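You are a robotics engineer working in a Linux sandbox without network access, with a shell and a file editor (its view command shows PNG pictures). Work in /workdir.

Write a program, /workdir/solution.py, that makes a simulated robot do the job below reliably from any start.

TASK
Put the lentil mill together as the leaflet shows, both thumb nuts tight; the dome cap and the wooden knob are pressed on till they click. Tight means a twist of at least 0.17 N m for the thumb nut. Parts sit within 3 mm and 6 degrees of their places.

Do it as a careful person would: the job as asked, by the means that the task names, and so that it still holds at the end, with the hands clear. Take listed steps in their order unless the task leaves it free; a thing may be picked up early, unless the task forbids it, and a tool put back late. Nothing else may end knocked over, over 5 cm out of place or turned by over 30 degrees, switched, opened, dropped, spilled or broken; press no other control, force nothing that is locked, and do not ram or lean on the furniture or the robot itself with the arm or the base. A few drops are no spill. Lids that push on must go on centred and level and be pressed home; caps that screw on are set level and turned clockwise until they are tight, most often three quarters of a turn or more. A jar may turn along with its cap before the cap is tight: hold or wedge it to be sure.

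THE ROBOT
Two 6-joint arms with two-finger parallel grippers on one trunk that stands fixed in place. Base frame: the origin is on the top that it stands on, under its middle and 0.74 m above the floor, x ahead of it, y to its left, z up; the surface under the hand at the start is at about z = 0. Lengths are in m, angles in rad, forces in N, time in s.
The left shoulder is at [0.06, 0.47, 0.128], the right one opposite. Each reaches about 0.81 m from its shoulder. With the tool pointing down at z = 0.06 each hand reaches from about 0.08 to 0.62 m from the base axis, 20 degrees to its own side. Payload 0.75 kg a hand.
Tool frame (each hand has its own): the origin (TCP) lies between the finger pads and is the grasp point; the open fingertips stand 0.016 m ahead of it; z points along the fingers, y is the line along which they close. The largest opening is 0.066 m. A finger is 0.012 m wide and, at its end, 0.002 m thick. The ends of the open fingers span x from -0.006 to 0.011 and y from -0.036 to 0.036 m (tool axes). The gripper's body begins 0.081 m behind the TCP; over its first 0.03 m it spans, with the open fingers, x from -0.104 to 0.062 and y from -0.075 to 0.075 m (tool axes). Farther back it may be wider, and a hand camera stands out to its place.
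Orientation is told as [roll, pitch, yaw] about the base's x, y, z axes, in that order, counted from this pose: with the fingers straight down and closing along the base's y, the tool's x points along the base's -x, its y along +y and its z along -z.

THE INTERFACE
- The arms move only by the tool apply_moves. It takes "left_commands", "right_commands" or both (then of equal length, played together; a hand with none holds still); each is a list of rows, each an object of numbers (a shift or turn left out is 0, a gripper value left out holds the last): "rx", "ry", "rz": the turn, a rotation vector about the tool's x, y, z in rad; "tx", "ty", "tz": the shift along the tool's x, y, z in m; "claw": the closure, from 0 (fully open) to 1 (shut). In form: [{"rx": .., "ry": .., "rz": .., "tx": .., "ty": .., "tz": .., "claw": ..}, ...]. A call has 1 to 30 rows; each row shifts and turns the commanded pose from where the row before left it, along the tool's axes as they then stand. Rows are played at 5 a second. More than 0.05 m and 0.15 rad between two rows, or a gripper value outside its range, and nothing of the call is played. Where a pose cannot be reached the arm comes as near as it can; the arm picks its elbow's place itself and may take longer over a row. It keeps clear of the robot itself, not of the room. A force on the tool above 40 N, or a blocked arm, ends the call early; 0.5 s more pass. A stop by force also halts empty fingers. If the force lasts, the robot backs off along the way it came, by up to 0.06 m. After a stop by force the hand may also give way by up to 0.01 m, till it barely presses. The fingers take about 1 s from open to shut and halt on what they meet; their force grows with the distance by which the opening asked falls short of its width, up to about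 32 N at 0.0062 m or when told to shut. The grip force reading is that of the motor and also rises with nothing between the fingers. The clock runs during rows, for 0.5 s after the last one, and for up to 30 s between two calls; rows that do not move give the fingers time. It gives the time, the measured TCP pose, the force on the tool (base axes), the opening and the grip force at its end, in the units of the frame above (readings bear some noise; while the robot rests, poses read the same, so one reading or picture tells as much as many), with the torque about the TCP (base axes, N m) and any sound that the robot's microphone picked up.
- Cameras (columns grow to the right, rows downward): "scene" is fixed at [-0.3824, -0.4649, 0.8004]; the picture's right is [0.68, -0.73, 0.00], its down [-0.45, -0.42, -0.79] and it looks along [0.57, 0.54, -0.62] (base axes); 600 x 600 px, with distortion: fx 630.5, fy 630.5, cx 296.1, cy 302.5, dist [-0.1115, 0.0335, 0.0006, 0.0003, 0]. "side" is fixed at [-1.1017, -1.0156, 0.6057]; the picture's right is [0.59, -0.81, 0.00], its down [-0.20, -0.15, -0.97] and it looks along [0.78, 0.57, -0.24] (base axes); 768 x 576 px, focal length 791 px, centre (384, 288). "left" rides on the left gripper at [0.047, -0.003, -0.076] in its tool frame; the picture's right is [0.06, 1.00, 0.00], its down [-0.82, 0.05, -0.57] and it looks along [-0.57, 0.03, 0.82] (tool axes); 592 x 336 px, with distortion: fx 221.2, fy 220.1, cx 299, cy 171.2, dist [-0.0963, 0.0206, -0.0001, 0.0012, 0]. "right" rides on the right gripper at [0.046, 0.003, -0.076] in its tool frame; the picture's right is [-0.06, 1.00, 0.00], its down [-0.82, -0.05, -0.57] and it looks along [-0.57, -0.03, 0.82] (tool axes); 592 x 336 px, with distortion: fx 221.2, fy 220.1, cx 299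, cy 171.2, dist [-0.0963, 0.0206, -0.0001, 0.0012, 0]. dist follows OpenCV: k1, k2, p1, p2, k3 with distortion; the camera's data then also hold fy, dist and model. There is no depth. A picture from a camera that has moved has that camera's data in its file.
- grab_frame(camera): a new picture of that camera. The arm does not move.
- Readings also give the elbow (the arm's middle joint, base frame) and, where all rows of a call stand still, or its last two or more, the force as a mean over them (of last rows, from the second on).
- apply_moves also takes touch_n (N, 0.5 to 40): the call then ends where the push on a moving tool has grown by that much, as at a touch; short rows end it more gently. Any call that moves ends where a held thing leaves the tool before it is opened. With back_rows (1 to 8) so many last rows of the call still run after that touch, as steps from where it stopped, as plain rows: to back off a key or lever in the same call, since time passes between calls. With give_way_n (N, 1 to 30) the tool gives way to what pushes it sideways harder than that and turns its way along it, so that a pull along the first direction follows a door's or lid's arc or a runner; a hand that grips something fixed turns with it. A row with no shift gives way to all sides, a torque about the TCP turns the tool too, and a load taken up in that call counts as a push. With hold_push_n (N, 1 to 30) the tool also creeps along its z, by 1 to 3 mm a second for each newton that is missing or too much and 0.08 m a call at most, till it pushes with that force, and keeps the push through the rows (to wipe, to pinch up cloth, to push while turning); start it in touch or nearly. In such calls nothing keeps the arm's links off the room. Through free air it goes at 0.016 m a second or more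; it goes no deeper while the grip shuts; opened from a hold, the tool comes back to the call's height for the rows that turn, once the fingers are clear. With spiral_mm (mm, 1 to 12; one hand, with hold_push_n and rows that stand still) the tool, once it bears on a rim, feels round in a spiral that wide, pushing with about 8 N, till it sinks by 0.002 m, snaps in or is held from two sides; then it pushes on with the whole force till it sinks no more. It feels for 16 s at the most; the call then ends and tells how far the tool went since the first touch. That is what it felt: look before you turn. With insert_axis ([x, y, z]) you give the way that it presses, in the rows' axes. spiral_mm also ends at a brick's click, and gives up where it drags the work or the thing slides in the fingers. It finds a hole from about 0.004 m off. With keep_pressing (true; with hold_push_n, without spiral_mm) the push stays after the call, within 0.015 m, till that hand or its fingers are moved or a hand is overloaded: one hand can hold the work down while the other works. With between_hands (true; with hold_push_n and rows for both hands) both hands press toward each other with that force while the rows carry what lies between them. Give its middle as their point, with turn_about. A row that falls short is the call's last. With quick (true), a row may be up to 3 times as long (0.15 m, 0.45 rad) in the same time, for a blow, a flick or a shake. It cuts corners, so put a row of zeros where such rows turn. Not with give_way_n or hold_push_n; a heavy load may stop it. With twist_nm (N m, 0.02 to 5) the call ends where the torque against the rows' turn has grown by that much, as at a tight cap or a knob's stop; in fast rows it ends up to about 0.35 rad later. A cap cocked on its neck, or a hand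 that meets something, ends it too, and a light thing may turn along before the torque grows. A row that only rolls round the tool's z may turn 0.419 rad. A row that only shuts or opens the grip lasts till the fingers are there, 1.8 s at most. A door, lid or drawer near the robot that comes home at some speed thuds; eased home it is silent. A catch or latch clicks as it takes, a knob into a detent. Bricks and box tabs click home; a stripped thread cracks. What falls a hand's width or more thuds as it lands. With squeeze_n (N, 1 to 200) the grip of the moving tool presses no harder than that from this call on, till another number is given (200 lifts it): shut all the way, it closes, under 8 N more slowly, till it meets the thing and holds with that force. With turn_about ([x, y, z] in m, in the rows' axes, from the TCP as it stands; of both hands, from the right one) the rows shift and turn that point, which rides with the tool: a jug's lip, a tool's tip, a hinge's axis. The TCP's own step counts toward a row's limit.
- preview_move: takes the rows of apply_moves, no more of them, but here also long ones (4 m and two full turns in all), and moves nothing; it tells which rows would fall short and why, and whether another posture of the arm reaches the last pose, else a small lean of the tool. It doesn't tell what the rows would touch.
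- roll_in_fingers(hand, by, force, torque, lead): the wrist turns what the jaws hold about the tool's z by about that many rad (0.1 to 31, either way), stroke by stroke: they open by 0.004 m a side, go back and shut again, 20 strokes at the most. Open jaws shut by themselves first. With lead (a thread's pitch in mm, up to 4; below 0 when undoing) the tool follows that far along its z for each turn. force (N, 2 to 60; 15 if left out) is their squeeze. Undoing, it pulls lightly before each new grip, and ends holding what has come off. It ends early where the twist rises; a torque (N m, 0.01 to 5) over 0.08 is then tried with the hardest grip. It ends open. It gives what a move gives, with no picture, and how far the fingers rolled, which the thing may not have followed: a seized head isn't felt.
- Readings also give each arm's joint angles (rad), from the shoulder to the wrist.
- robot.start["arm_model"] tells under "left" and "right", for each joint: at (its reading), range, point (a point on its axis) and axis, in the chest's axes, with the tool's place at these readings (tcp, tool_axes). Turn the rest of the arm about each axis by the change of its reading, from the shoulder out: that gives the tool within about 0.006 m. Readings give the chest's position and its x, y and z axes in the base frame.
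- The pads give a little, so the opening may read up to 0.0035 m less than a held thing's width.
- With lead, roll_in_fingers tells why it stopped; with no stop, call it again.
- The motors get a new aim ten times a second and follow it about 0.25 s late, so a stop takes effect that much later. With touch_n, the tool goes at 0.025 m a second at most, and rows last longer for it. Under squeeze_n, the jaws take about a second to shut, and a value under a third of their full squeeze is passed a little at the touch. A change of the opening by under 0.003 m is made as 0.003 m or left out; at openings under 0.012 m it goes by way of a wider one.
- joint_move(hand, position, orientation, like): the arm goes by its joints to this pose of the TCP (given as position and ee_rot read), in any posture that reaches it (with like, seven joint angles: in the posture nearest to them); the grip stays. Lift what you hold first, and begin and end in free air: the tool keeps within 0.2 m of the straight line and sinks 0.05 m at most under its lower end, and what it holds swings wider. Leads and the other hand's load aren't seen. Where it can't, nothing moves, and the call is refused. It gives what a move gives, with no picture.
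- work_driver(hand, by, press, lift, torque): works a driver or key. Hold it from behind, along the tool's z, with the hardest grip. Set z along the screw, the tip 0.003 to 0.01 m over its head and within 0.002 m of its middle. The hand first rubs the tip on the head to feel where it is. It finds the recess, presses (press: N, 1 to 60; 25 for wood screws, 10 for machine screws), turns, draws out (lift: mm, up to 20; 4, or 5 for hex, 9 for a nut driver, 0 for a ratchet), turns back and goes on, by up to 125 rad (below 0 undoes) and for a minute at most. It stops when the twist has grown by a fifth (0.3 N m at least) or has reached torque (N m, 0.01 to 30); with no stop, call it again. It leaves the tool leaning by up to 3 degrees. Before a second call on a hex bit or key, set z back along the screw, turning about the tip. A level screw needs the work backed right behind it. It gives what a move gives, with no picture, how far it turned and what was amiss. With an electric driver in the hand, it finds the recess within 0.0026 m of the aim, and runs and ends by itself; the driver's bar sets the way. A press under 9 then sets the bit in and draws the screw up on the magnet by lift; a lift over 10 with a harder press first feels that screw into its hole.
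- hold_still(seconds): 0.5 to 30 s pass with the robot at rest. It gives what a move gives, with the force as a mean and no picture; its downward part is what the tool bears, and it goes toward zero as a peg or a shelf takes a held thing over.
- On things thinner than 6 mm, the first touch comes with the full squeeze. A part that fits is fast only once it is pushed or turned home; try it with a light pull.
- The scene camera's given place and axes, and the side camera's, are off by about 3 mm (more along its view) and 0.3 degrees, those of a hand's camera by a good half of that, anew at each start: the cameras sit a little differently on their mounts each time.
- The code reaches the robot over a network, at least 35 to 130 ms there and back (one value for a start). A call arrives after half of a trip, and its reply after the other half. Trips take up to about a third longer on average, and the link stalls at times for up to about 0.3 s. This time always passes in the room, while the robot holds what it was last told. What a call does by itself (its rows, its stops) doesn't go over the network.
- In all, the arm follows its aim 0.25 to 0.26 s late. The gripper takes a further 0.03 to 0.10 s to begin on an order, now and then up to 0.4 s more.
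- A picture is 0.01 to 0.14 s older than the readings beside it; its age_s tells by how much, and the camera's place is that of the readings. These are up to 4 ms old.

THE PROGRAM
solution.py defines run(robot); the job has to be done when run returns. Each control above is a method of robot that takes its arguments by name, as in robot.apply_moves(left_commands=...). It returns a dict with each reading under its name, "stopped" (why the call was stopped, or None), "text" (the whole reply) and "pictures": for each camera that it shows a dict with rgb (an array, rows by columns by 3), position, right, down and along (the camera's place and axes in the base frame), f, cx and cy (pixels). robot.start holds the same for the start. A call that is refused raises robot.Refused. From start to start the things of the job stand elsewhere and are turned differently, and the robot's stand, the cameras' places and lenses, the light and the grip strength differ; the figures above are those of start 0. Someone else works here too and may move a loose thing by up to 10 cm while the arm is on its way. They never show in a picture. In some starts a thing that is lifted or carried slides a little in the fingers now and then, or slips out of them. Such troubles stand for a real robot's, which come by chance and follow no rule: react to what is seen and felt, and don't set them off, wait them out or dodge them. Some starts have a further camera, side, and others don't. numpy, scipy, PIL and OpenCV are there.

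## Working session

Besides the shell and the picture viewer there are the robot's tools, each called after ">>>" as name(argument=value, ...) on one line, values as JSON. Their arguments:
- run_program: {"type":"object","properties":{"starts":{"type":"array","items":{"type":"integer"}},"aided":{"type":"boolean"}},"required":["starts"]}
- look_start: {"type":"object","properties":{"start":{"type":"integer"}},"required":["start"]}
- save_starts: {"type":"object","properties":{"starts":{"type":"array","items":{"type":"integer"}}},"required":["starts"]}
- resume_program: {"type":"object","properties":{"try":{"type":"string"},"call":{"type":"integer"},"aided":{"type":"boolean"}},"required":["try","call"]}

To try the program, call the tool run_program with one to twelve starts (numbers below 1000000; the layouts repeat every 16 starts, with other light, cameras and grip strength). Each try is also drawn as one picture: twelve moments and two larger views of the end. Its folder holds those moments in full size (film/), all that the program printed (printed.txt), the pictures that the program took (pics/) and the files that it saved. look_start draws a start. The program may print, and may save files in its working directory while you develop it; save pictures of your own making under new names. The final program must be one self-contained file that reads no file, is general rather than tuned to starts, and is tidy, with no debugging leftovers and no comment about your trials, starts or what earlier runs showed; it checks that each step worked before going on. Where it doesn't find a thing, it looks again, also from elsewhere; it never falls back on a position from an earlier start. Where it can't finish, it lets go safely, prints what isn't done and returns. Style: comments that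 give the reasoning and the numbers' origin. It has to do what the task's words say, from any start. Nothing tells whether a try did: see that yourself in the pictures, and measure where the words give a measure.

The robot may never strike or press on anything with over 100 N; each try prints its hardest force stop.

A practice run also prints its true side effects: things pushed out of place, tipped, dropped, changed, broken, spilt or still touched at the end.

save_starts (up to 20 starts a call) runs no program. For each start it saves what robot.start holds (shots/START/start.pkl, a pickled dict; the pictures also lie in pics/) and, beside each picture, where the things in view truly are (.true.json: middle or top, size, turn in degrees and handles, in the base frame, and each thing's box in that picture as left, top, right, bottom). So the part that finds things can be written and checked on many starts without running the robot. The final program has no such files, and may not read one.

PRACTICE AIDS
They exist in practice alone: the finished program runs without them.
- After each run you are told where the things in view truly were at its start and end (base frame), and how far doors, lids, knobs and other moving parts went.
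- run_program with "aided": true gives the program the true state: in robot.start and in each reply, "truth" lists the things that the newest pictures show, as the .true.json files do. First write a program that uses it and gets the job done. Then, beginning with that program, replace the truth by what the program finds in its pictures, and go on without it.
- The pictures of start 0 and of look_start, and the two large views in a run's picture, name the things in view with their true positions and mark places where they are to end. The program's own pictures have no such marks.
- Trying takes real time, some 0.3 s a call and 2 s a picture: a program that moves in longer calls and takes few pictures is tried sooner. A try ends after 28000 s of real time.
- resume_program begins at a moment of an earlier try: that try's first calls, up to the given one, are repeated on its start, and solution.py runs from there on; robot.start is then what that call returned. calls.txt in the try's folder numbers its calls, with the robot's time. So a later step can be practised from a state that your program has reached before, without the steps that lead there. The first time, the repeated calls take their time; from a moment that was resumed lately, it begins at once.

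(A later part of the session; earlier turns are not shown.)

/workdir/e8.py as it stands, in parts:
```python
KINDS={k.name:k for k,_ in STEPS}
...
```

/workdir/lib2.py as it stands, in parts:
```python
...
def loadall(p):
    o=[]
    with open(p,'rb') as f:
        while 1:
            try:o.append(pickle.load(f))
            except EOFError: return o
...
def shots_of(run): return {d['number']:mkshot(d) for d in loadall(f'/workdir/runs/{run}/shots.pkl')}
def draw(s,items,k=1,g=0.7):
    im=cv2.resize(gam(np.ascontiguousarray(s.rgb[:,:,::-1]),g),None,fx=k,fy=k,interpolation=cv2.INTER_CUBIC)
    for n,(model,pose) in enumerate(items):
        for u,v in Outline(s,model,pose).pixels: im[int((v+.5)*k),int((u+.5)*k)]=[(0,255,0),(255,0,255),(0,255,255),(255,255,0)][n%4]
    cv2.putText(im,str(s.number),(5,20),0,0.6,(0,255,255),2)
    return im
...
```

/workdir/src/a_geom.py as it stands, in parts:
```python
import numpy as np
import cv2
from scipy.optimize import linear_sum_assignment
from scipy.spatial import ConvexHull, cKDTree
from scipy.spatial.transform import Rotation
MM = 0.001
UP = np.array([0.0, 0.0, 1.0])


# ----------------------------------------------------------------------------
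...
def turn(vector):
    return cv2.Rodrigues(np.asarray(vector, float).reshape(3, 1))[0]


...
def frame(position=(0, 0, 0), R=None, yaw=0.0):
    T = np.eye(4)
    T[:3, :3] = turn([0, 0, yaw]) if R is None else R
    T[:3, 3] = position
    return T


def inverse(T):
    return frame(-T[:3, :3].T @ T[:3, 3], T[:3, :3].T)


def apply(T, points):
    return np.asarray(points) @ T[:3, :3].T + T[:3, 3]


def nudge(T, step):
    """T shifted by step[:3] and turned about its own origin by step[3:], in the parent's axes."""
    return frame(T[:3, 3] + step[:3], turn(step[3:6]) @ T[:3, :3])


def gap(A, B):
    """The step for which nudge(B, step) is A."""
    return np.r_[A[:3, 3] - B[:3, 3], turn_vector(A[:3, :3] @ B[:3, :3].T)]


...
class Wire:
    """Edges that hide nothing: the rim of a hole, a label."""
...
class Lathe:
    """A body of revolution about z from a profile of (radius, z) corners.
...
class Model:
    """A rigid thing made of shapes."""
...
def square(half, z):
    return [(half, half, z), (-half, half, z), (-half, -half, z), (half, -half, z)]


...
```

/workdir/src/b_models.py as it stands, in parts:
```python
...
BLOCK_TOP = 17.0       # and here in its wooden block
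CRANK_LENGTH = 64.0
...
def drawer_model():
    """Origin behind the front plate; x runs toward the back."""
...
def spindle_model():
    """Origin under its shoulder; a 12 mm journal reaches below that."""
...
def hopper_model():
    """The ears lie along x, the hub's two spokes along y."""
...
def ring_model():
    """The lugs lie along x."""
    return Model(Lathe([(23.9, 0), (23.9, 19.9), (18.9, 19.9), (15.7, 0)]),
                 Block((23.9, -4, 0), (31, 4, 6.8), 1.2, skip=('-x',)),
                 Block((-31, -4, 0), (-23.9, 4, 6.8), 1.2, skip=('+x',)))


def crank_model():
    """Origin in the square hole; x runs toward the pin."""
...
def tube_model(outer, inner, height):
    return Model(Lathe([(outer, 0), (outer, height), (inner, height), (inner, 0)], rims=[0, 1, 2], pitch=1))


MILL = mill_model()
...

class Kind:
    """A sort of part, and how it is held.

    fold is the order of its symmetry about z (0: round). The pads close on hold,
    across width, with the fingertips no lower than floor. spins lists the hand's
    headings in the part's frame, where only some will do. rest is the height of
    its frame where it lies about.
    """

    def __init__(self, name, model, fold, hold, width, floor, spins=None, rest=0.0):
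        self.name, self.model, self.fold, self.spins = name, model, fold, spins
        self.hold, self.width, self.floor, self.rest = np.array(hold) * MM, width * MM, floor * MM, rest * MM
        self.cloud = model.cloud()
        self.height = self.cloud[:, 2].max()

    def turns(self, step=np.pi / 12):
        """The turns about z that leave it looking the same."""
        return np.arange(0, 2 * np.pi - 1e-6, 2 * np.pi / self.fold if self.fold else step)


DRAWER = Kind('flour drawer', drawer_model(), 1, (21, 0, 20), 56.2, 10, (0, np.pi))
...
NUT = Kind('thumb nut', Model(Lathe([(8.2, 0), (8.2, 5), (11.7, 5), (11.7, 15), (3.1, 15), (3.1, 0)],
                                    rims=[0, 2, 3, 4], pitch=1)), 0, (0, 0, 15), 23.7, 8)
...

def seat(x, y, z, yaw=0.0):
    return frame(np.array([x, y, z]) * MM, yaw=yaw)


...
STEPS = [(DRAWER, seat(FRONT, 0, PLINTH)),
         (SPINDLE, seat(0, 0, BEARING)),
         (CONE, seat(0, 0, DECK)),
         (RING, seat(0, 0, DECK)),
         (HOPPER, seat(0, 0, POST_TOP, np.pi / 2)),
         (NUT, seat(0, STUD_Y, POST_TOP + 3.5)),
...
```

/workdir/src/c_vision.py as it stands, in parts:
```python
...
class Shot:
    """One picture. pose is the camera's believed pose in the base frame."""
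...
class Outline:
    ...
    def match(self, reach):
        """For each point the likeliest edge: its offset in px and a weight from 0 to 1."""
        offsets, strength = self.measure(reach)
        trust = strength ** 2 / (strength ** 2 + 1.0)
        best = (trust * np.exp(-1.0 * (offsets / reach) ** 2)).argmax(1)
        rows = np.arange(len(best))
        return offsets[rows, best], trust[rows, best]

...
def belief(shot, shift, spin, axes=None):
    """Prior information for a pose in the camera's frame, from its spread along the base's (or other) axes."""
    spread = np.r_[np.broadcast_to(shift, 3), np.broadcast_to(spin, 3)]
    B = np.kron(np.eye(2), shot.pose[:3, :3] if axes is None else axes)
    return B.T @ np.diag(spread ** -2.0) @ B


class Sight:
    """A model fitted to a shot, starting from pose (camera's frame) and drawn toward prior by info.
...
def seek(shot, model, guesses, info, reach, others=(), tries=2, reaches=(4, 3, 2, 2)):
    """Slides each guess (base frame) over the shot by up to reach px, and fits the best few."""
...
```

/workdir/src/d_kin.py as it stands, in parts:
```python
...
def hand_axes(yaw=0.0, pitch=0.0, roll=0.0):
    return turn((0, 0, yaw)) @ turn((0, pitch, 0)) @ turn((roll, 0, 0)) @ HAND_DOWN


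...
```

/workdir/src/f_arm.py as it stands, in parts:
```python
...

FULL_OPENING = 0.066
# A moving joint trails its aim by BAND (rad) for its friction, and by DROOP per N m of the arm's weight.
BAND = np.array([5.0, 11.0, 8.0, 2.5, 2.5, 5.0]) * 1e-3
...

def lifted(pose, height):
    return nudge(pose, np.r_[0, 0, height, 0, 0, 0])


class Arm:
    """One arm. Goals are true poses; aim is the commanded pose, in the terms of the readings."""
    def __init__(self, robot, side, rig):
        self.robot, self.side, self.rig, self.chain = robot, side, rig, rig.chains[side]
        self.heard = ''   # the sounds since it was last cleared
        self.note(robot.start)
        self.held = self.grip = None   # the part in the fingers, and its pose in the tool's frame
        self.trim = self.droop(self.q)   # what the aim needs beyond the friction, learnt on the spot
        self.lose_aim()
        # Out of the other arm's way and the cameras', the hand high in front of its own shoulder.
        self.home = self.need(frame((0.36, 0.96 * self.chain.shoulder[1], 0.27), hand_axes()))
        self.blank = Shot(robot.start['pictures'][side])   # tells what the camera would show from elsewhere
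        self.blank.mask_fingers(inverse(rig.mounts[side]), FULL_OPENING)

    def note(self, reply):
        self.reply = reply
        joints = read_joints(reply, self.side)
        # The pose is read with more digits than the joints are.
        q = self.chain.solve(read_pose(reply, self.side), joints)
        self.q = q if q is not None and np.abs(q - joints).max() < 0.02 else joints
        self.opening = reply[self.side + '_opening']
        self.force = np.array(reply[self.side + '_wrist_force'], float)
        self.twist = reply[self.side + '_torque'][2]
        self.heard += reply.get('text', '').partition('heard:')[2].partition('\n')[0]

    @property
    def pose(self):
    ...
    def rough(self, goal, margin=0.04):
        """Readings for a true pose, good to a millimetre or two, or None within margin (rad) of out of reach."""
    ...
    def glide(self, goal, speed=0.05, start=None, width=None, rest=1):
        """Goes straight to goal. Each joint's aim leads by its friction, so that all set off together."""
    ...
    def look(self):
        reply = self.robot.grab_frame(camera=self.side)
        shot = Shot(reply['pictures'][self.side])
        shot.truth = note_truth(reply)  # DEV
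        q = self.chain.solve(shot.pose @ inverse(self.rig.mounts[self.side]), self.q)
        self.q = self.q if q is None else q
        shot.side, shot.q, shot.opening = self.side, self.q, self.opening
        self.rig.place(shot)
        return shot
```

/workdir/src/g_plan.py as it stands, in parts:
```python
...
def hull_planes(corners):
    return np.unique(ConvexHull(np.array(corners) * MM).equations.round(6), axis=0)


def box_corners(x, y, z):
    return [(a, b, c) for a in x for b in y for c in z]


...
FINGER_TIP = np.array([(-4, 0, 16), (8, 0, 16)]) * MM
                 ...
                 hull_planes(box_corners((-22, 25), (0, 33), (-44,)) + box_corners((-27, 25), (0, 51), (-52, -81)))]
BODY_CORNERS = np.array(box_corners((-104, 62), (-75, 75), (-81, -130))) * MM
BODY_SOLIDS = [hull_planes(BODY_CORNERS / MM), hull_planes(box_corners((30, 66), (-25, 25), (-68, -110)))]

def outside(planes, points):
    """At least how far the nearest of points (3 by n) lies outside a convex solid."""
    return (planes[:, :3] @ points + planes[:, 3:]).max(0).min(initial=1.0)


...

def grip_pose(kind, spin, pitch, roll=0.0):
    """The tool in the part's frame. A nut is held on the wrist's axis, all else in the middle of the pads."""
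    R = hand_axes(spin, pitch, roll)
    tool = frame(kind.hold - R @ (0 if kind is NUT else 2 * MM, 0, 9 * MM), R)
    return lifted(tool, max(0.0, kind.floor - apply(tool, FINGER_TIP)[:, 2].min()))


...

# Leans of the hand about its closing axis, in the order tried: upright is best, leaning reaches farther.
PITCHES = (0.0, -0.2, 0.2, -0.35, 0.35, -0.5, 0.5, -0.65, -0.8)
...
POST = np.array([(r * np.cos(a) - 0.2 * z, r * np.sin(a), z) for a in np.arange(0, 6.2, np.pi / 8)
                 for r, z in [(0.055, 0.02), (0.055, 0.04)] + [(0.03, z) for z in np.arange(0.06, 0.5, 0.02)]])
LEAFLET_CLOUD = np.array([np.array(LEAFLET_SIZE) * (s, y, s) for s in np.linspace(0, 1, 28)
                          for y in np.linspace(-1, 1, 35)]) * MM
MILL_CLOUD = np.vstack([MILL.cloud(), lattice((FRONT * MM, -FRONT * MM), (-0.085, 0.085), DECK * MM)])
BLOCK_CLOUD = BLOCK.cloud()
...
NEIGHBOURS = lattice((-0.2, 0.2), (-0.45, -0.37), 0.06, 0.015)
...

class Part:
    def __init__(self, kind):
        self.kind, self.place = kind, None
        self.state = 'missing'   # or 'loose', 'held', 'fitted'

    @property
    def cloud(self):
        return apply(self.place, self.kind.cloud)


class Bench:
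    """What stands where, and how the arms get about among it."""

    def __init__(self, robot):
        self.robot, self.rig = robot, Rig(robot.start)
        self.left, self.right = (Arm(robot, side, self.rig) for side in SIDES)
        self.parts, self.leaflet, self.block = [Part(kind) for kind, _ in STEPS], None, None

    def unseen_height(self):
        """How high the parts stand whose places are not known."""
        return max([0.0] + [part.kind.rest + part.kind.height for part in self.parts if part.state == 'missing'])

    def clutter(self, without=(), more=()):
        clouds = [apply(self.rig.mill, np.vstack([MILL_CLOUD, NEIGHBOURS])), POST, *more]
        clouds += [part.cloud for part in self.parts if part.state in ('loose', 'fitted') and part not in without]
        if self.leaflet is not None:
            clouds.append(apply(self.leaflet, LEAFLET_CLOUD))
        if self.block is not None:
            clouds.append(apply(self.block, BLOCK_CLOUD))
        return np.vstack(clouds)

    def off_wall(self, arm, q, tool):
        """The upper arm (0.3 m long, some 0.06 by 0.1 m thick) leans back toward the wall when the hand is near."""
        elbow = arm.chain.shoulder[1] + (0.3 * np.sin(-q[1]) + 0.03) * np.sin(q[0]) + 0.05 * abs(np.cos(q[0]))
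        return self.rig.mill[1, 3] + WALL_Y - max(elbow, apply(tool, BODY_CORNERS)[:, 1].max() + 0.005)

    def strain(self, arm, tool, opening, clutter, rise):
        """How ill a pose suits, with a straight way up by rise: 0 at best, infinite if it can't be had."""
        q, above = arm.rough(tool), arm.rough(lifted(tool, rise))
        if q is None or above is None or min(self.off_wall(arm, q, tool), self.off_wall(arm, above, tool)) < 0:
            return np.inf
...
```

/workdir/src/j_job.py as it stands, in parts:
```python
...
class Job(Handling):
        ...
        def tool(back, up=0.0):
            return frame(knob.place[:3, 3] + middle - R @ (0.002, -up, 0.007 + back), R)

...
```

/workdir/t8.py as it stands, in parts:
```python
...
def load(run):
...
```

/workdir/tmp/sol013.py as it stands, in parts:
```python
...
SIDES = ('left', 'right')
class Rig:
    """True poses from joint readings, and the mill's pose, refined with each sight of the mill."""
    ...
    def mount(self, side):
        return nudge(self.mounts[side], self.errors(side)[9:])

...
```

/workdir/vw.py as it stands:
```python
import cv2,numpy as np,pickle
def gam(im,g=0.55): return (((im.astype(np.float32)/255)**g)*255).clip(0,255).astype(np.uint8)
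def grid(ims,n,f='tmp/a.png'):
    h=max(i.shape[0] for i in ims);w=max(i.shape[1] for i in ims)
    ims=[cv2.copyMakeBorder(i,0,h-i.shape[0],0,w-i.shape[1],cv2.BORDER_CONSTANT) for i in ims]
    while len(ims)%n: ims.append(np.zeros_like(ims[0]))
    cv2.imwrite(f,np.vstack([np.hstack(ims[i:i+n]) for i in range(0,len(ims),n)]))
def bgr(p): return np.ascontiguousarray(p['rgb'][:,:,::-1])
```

```bash
cd /workdir && python3 - <<'E'
import glob,re
for f in sorted(glob.glob('runs/020_*/dev.txt')):
    t=open(f).read().split('STEP ')[1:]
    for s in t:
        if 'wiggle' in s and not s.startswith('ring'):
            o=[]
            for l in s.split('\n'):
                m=re.match(r'\s+(over|dipped|gate [\d.]+|wiggle \d) \[([^\]]*)\]',l)
                if m: v=m[2].split();o.append(f"{m[1].replace(' ','')[:8]}({v[0]},{v[1]},{v[2]};{float(v[5]):.0f})")
            print(f[14:16],s.split(' [')[0][:9],' '.join(o))
E
python3 - <<'E'
exec(open('/workdir/lib2.py').read())
S=shots_of('020_start16');a=[cv2.resize(draw(S[n],[])[40:260,180:420],None,fx=2.5,fy=2.5,interpolation=cv2.INTER_CUBIC) for n in(62,67,68)]
S=shots_of('020_start24');a+=[cv2.resize(draw(S[n],[])[0:220,180:420],None,fx=2.5,fy=2.5,interpolation=cv2.INTER_CUBIC) for n in(36,38,40)]
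grid(a,3)
E
```

```text
17 spacer co over(-0.8,1.6,32.7;0) dipped(-0.5,0.6,20.5;-0) wiggle0(1.,-1.1,-0.9;26) gate10.3(-0.,-1.6,7.1;-8) gate0.0(0.4,-1.7,-0.1;-8)
18 thumb nut over(-1.,-1.4,13.8;-7) dipped(-0.9,-1.2,13.7;-7) wiggle0(0.8,0.8,7.4;0)
19 cone burr over(-0.6,1.1,87.3;-1) dipped(0.3,-0.1,75.1;-3) gate66.3(1.3,-1.2,63.1;-1) gate16.0(1.3,-1.8,14.2;1) wiggle0(0.5,0.6,0.8;-12) gate0.0(0.8,0.8,1.2;3)
19 spacer co over(-0.3,3.,31.7;-2) dipped(0.5,1.6,21.8;-1) wiggle0(1.1,-1.7,0.2;-2) gate10.3(1.2,-2.,13.9;0) wiggle0(1.3,-3.6,-0.1;5) gate0.0(0.4,-1.7,6.;2) wiggle0(-0.5,-1.4,-0.4;39)
20 thumb nut over(0.4,0.2,13.9;3) dipped(1.,-0.2,12.1;5) wiggle0(2.3,-2.1,1.3;-28)
21 thumb nut over(-0.6,0.1,14.1;-2) dipped(0.2,-2.1,12.9;-4) wiggle0(1.1,0.1,6.1;-7)
21 mill cran over(-0.7,0.6,21.7;-1) dipped(0.5,0.5,9.8;-3) wiggle0(0.6,-0.2,-7.3;-18) gate0.0(0.7,0.6,1.9;-5) wiggle0(1.1,0.6,-12.3;12)
26 hopper over(-1.1,1.,42.5;2) dipped(-1.2,0.7,28.6;1) gate20.1(0.5,-1.5,19.6;1) wiggle0(1.2,-0.8,5.;0) gate14.8(1.2,-1.,16.2;0) wiggle0(0.2,-0.4,5.;-8) gate0.0(1.1,-1.4,5.6;-7) wiggle0(0.1,-0.5,3.1;32) wiggle1(-3.2,-0.4,2.6;-26) wiggle2(-2.4,-0.2,0.9;41)
27 hopper over(0.2,0.4,42.5;0) dipped(-0.3,1.,26.;0) gate20.1(0.5,-0.4,14.7;0) gate14.8(0.6,-0.8,10.4;0) gate0.0(0.4,-0.5,4.7;0) wiggle0(-2.1,0.2,3.9;32) wiggle1(-3.4,0.5,2.4;4) wiggle2(-3.1,0.7,0.4;-77)
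27 spacer co over(-1.9,0.4,32.3;-1) dipped(-0.9,-0.5,21.1;-1) wiggle0(-1.4,0.1,1.2;-0) gate10.3(-1.3,-0.1,12.2;-1) wiggle0(-1.1,-0.1,0.8;-1) gate0.0(-1.3,-0.1,6.3;-0) wiggle0(-2.,1.2,-0.2;4)
```

View /workdir/tmp/a.png

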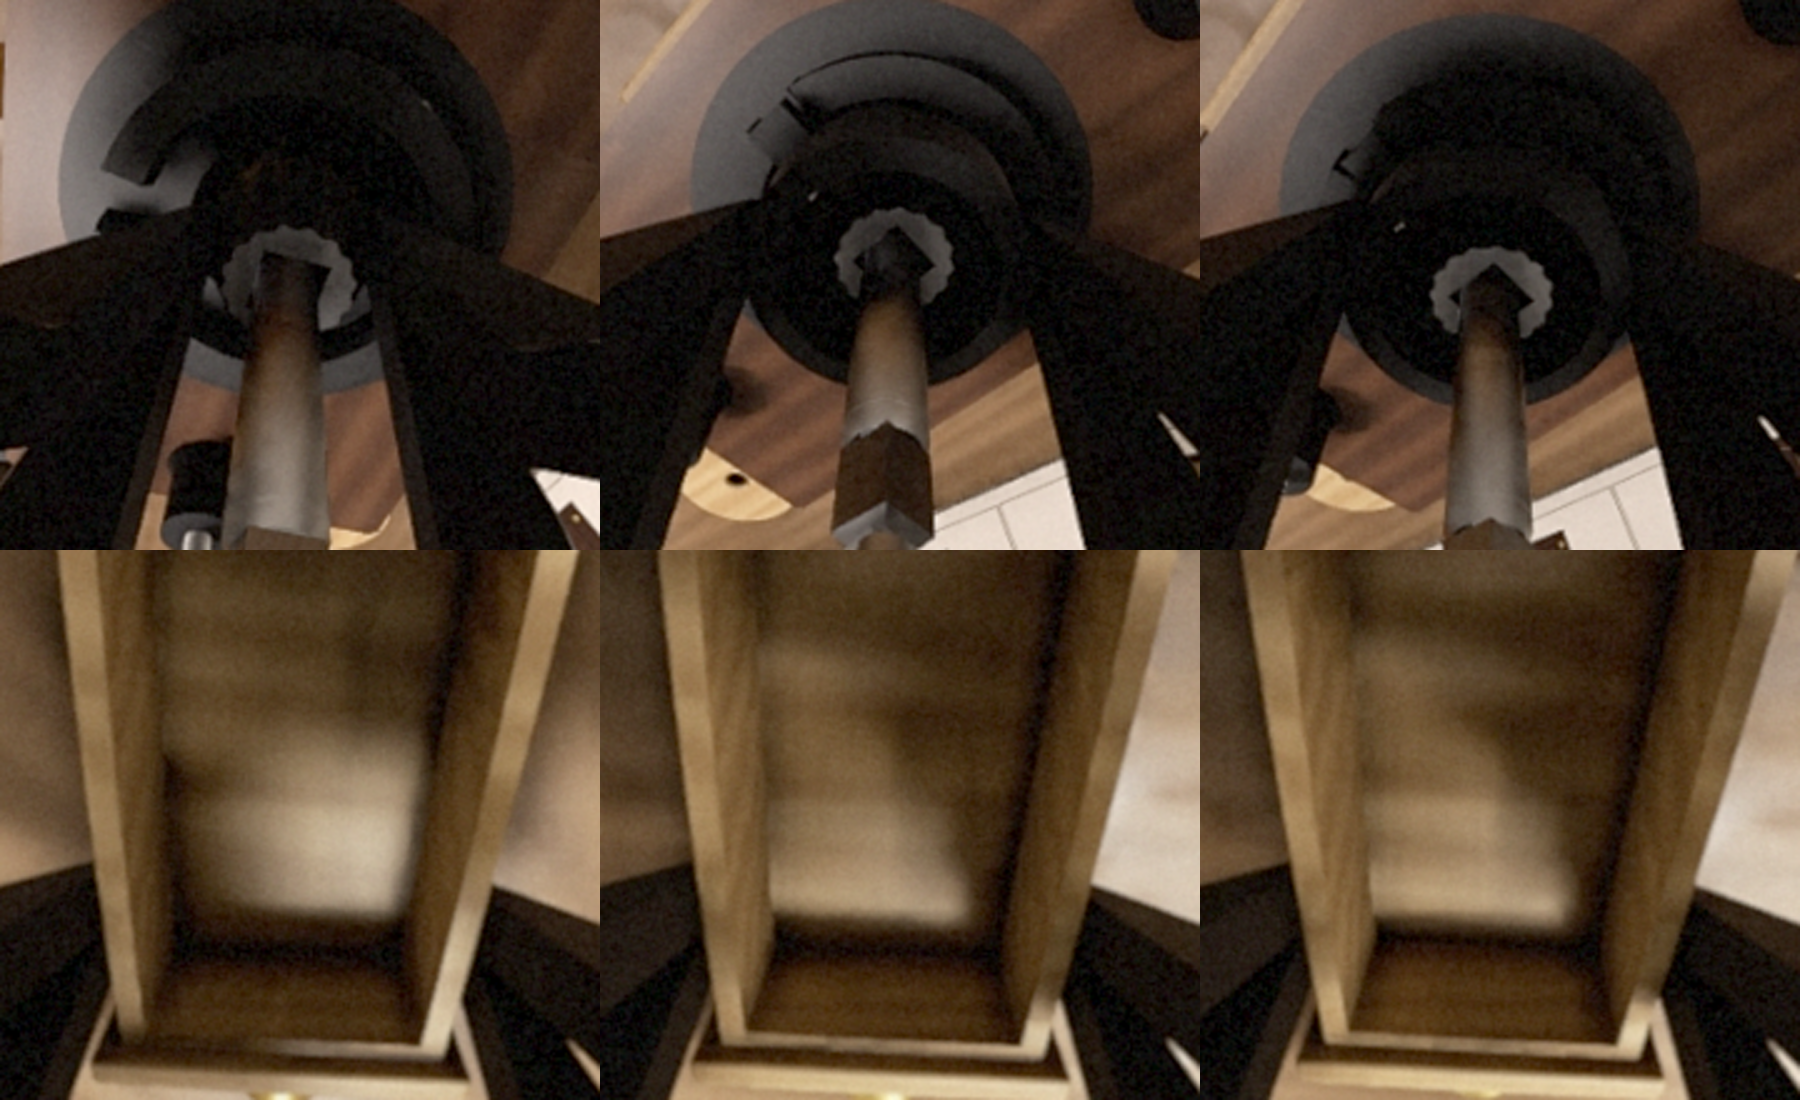

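```bash
cd /workdir && cat > t11.py <<'E'
from t8 import *
for run in sys.argv[1:]:
    S=shots_of(run);rigd,leaf,start=pickle.load(open(f'runs/{run}/rig.pkl','rb'))
    grip=None;out=[]
    for n,tag,name,pose,score in loadall(f'runs/{run}/sights.pkl'):
        if tag=='loose': grip=None
        if tag!='held': continue
        shot=S[n];mount=inverse(shot.tool)@shot.pose;k=KINDS[name]
        if grip is not None and not(k is DRAWER and shot.opening<0.03) and k is not NUT:
            others=[(MILL,inverse(shot.pose)@nudge(rigd['mill_guess'],np.r_[rigd['x'][30:33],0,0,rigd['x'][33]]))]
            still=Sight(shot,k.model,inverse(mount)@grip,belief(shot,(0.001,0.0005,0.0005),(0.005,0.008,0.03),mount[:3,:3]),others=others)
            pads=frame((0.002,0,0.009))
            G=[shot.tool@frame((0,0,sl))@pads@frame(R=turn((0,t,0)))@inverse(pads)@grip for sl in(-0.004,0,0.004,0.008) for t in(-0.24,-0.12,0,0.12,0.24)]
            slid=seek(shot,k.model,G,belief(shot,(0.003,0.0005,0.003),(0.005,0.1,0.03),mount[:3,:3]),5,others,5)
            t=[t for t in shot.truth if t['name']==name]
            if slid and slid.score>still.score+0.04:
                g=gap(mount@slid.pose,grip)*1e3
                out.append(f"{name.split()[-1]}#{n} {still.score:.2f}>{slid.score:.2f} x{g[0]:.1f} z{g[2]:.1f} r{g[4]/17.45:.0f} T{t and t[0]['tilt']}")
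        if score>0.3 or grip is None: grip=mount@pose
    print(run[-2:],'; '.join(out),flush=True)
E
export OPENBLAS_NUM_THREADS=1; (python3 t11.py 020_start{16,18,20,22,24,26} > tmp/o1.txt &  python3 t11.py 020_start{17,19,21,23,25,27} > tmp/o2.txt; wait); cat tmp/o1.txt tmp/o2.txt
```

```text
16 spindle#54 0.59>0.63 x2.2 z-0.9 r2 T2; burr#68 0.11>0.43 x-3.0 z-1.8 r-0 T5
18 
20 burr#53 0.56>0.61 x0.6 z-0.5 r1 T0; collar#82 0.63>0.70 x-2.3 z0.7 r-10 T1; collar#84 0.58>0.69 x-2.4 z1.4 r-10 T1
22 collar#89 0.71>0.77 x-0.9 z1.2 r-1 T0; collar#90 0.49>0.55 x3.0 z-3.4 r7 T0; cap#104 0.27>0.70 x-2.5 z1.1 r1 T0
24 
26 hopper#70 0.30>0.74 x-0.1 z5.8 r-0 T0; hopper#71 0.33>0.75 x-0.7 z5.5 r-0 T1; hopper#72 0.52>0.67 x-1.9 z-0.1 r-2 T3; cap#105 0.82>0.90 x0.2 z0.9 r7 T1
17 cap#106 0.86>0.92 x0.8 z-2.1 r-3 T0
19 spindle#60 0.54>0.72 x2.4 z-1.0 r2 T3; collar#98 0.45>0.54 x3.8 z-4.6 r8 T1
21 crank#88 0.32>0.44 x-0.4 z-8.6 r5 T13; cap#94 0.72>0.76 x1.2 z-3.5 r-6 T1
23 
25 drawer#38 0.23>0.43 x-2.2 z3.1 r-1 T5; drawer#39 0.33>0.43 x-2.3 z1.6 r-1 T5; spindle#48 0.34>0.48 x-0.0 z-0.6 r-0 T2; spindle#50 0.37>0.49 x-0.1 z-0.6 r-0 T2; burr#59 0.40>0.46 x-0.0 z0.1 r-0 T2; burr#61 0.25>0.46 x1.0 z-1.6 r4 T4
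27 drawer#36 0.48>0.56 x-1.1 z0.9 r-2 T5; spindle#46 0.52>0.56 x1.8 z-2.3 r2 T2; hopper#63 0.29>0.69 x0.2 z5.2 r1 T1; hopper#64 0.32>0.72 x0.2 z5.3 r1 T1; hopper#65 0.24>0.41 x-1.9 z-0.1 r-0 T1; collar#85 0.45>0.54 x2.7 z-3.3 r5 T1
```

```bash
cd /workdir && mkdir -p old && cp -r src old/src_020 && grep -h 'pinched' runs/020_*/dev.txt | cut -c1-90 && python3 - <<'E'
s=open('src/b_models.py').read()
a=s.index('class Kind:');b=s.index('def seat(')
s=s[:a]+'''class Hold:
    """A way to hold a part: the pads close on point, across width, with the fingertips no lower than floor.

    spins lists the hand's headings in the part's frame, where only some will do. The point lies
    ahead of the wrist's axis, along the tool's x, by as much as the middle of the pads does.
    """

    def __init__(self, point, width, floor, spins=np.arange(24) * np.pi / 12, ahead=2.0):
        self.point, self.spins = np.array(point) * MM, spins
        self.width, self.floor, self.ahead = width * MM, floor * MM, ahead * MM
        self.jaws = min(FULL_OPENING, self.width + 0.018)   # the opening with which the hand comes down


class Kind:
    """A sort of part. The first of its holds is for fitting it; the others will do for moving it about.

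    fold is the order of its symmetry about z (0: round), rest the height of its frame where it stands.
    """

    def __init__(self, name, model, fold, *holds, rest=0.0):
        self.name, self.model, self.fold, self.rest = name, model, fold, rest * MM
        self.holds, self.hold = holds, holds[0]
        self.cloud = model.cloud()
        self.height = self.cloud[:, 2].max()

    def turns(self, step=np.pi / 12):
        """The turns about z that leave it looking the same."""
        return np.arange(0, 2 * np.pi - 1e-6, 2 * np.pi / self.fold if self.fold else step)


ALONG, ACROSS = (0, np.pi), (np.pi / 2, -np.pi / 2)
# Only with the hand headed like the drawer does its camera show the mill's opening.
DRAWER = Kind('flour drawer', drawer_model(), 1, Hold((21, 0, 20), 56.2, 10, (0,)),
              *[Hold((x, 0, 20), 56.2, 10, ALONG) for x in (42, 72)], Hold((85.1, 0, 25), 4.2, 16, ACROSS),
              *[Hold((42, y, 25), 4.2, 16, ALONG) for y in (-26, 26)])
SPINDLE = Kind('spindle', spindle_model(), 4, Hold((0, 0, 58), 10, 40), rest=BLOCK_TOP)
CONE = Kind('cone burr', Model(Lathe([(14, 0), (14, 10), (10.2, 20), (0, 20)], rims=[0, 2]),
                               Wire(square(5.2, 20), pitch=1)), 4, Hold((0, 0, 8), 28.3, 2.5))
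RING = Kind('ring burr', ring_model(), 2, Hold((0, 0, 15), 47.8, 11.5))   # the fingertips clear its seat's rim
HOPPER = Kind('hopper', hopper_model(), 2, Hold((0, 0, 30), 19.2, 24, ACROSS), Hold((0, 0, 30), 19.2, 24))
NUT = Kind('thumb nut', Model(Lathe([(8.2, 0), (8.2, 5), (11.7, 5), (11.7, 15), (3.1, 15), (3.1, 0)],
                                    rims=[0, 2, 3, 4], pitch=1)), 0, Hold((0, 0, 15), 23.7, 7))
NUT_ON_STUD = Hold((0, 0, 15), 23.7, 8, ahead=0.0)   # on the wrist's axis, to be turned
COLLAR = Kind('spacer collar', tube_model(10.55, 5.15, 9.8), 0, Hold((0, 0, 7), 21, 2))
CRANK = Kind('mill crank', crank_model(), 1, Hold((25, 0, 8), 11, 2.5, ALONG), Hold((45, 0, 8), 11, 2.5, ALONG),
             Hold((0, 0, 8), 21, 2.5), Hold((CRANK_LENGTH, 0, 20), 6.8, 13.5))
CAP = Kind('dome cap', Model(Lathe([(8.5, 0), (8.5, 8.6), (8, 10.4), (6.8, 12.8), (3.8, 14.5), (0, 15)],
                                   rims=[0], pitch=0.7)), 0, Hold((0, 0, 6), 17, 2))
KNOB = Kind('wooden knob', Model(Lathe([(8.2, 0), (10.2, 6.4), (13.1, 14.7), (13.4, 21.6), (12, 23.7), (8, 29.2),
                                        (0, 29.2)], rims=[0, 5], pitch=1)), 0, Hold((0, 0, 18), 26.6, 11))


'''+s[b:]
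open('src/b_models.py','w').write(s)

s=open('src/a_geom.py').read()
s=s.replace("import numpy as np\nimport cv2\nfrom scipy.optimize import linear_sum_assignment\n","from collections import namedtuple\n\nimport cv2\nimport numpy as np\n")
s=s.replace("UP = np.array([0.0, 0.0, 1.0])\n","UP = np.array([0.0, 0.0, 1.0])\nFULL_OPENING = 0.066\n")
s=s.replace('''def gap(A, B):''','''def lifted(pose, height):
    return nudge(pose, np.r_[0, 0, height, 0, 0, 0])


def gap(A, B):''')
open('src/a_geom.py','w').write(s)

s=open('src/f_arm.py').read()
s=s.replace("FULL_OPENING = 0.066\n","")
s=s.replace('''def lifted(pose, height):
    return nudge(pose, np.r_[0, 0, height, 0, 0, 0])


''','')
s=s.replace('''        self.held = self.grip = None   # the part in the fingers, and its pose in the tool's frame
''','''        self.held = self.hold = self.grip = None   # the part in the fingers, how it is held, its pose in the tool's frame
''')
s=s.replace('''        self.heard += reply.get('text', '').partition('heard:')[2].partition('\\n')[0]
''','''        self.listen(reply)

    def listen(self, reply):
        self.heard += reply.get('text', '').partition('heard:')[2].partition('\\n')[0]
''')
s=s.replace('''        shot = Shot(reply['pictures'][self.side])
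        shot.truth''','''        self.listen(reply)
        shot = Shot(reply['pictures'][self.side])
        shot.truth''')
open('src/f_arm.py','w').write(s)

s=open('src/g_plan.py').read()
a=s.index('BODY_CORNERS =');b=s.index('def outside')
s=s[:a]+'''# The fingers' rail, the wrist, a bracket on one side and the camera on the other.
BODY = [box_corners((-30, 28), (-76, 76), (-80, -112)), box_corners((-34, 34), (-34, 34), (-112, -230)),
        box_corners((-106, 0), (-28, 28), (-98, -160)), box_corners((28, 66), (-20, 20), (-66, -100))]
BODY_CORNERS, BODY_SOLIDS = np.vstack(BODY) * MM, [hull_planes(corners) for corners in BODY]


'''+s[b:]
a=s.index('def grip_pose');b=s.index('# Leans of the hand')
s=s[:a]+'''def grip_pose(hold, spin, pitch):
    """The tool in the part's frame, with the point of hold 7 mm up from the fingertips."""
    R = hand_axes(spin, pitch)
    tool = frame(hold.point - R @ (hold.ahead, 0, 9 * MM), R)
    return lifted(tool, max(0.0, hold.floor - apply(tool, FINGER_TIP)[:, 2].min()))


'''+s[b:]
a=s.index('class Part:');b=s.index('    def off_wall')
s=s[:a]+'''class Part:
    """One of the parts. seat is where it belongs in the mill's frame, place where it is or last was."""

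    def __init__(self, kind, seat):
        self.kind, self.seat, self.place = kind, seat, None
        self.state = 'missing'   # or 'loose' on the table, 'held', 'perched' on the mill but not home, 'fitted'

    @property
    def cloud(self):
        return apply(self.place, self.kind.cloud)


class Bench:
    """What stands where, and how the arms get about among it."""

    def __init__(self, robot):
        self.robot, self.rig = robot, Rig(robot.start)
        self.arms = self.left, self.right = [Arm(robot, side, self.rig) for side in SIDES]
        self.parts, self.leaflet, self.block = [Part(*step) for step in STEPS], None, None

    def part(self, kind):
        return next(part for part in self.parts if part.kind is kind)

    def those(self, *states):
        return [part for part in self.parts if part.state in states]

    def unseen_height(self):
        """How high the parts stand whose places are not known."""
        return max([0.0] + [part.kind.rest + part.kind.height for part in self.those('missing')])

    def clutter(self, without=None, more=()):
        """Points on everything but the part without, which has room around it even among the neighbours."""
        neighbours = apply(self.rig.mill, NEIGHBOURS)
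        if without is not None and without.state == 'loose':
            neighbours = neighbours[cKDTree(without.cloud[:, :2]).query(neighbours[:, :2])[0] > 0.03]
        clouds = [apply(self.rig.mill, MILL_CLOUD), neighbours, POST, *more]
        clouds += [part.cloud for part in self.those('loose', 'perched', 'fitted') if part is not without]
        if self.leaflet is not None:
            clouds.append(apply(self.leaflet, LEAFLET_CLOUD))
        if self.block is not None:
            clouds.append(apply(self.block, BLOCK_CLOUD))
        return np.vstack(clouds)

'''+s[b:]
s+='''
    def rise_clear(self, arm):
        """Draws the hand, and what it holds, straight up from among the things beside it."""
        tool, clutter = arm.pose, self.clutter()
        lowest = np.vstack([FINGER_TIP] + ([apply(arm.grip, arm.held.kind.cloud)] if arm.held else []))
        beside = clutter[np.hypot(*(clutter[:, :2] - tool[:2, 3]).T) < 0.04, 2]
        rise = min(0.12, beside.max(initial=self.unseen_height()) + 0.012 - apply(tool, lowest)[:, 2].min())
        while rise > 0.002 and arm.rough(lifted(tool, rise), 0.0) is None:
            rise -= 0.01
        if rise > 0.002:
            arm.glide(lifted(tool, rise), rest=0)
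'''
open('src/g_plan.py','w').write(s)
E
```

```text
   pinched 39.8 [ 2.1 -0.   0. ]  snap sp[345,69,98]-90/1 cr[346,37,143]-91/4 ca[346,68,15
   pinched 39.5 [0.7 0.  0. ]  snap sp[346,70,99]-91/1 cr[346,37,143]-91/4 ca[347,69,152]1
   pinched 39.8 [-1.4 -0.  -0. ]  snap sp[345,69,98]-90/1 cr[346,38,143]-90/3 ca[346,69,15
   pinched 40.0 [-4.8 -0.  -0. ]  snap sp[346,69,99]-87/1 cr[348,37,143]-87/4 ca[346,69,15
   pinched 39.7 [-0.6 -0.  -0. ]  snap sp[344,70,98]-90/1 cr[344,39,143]-90/3 ca[344,70,15
```

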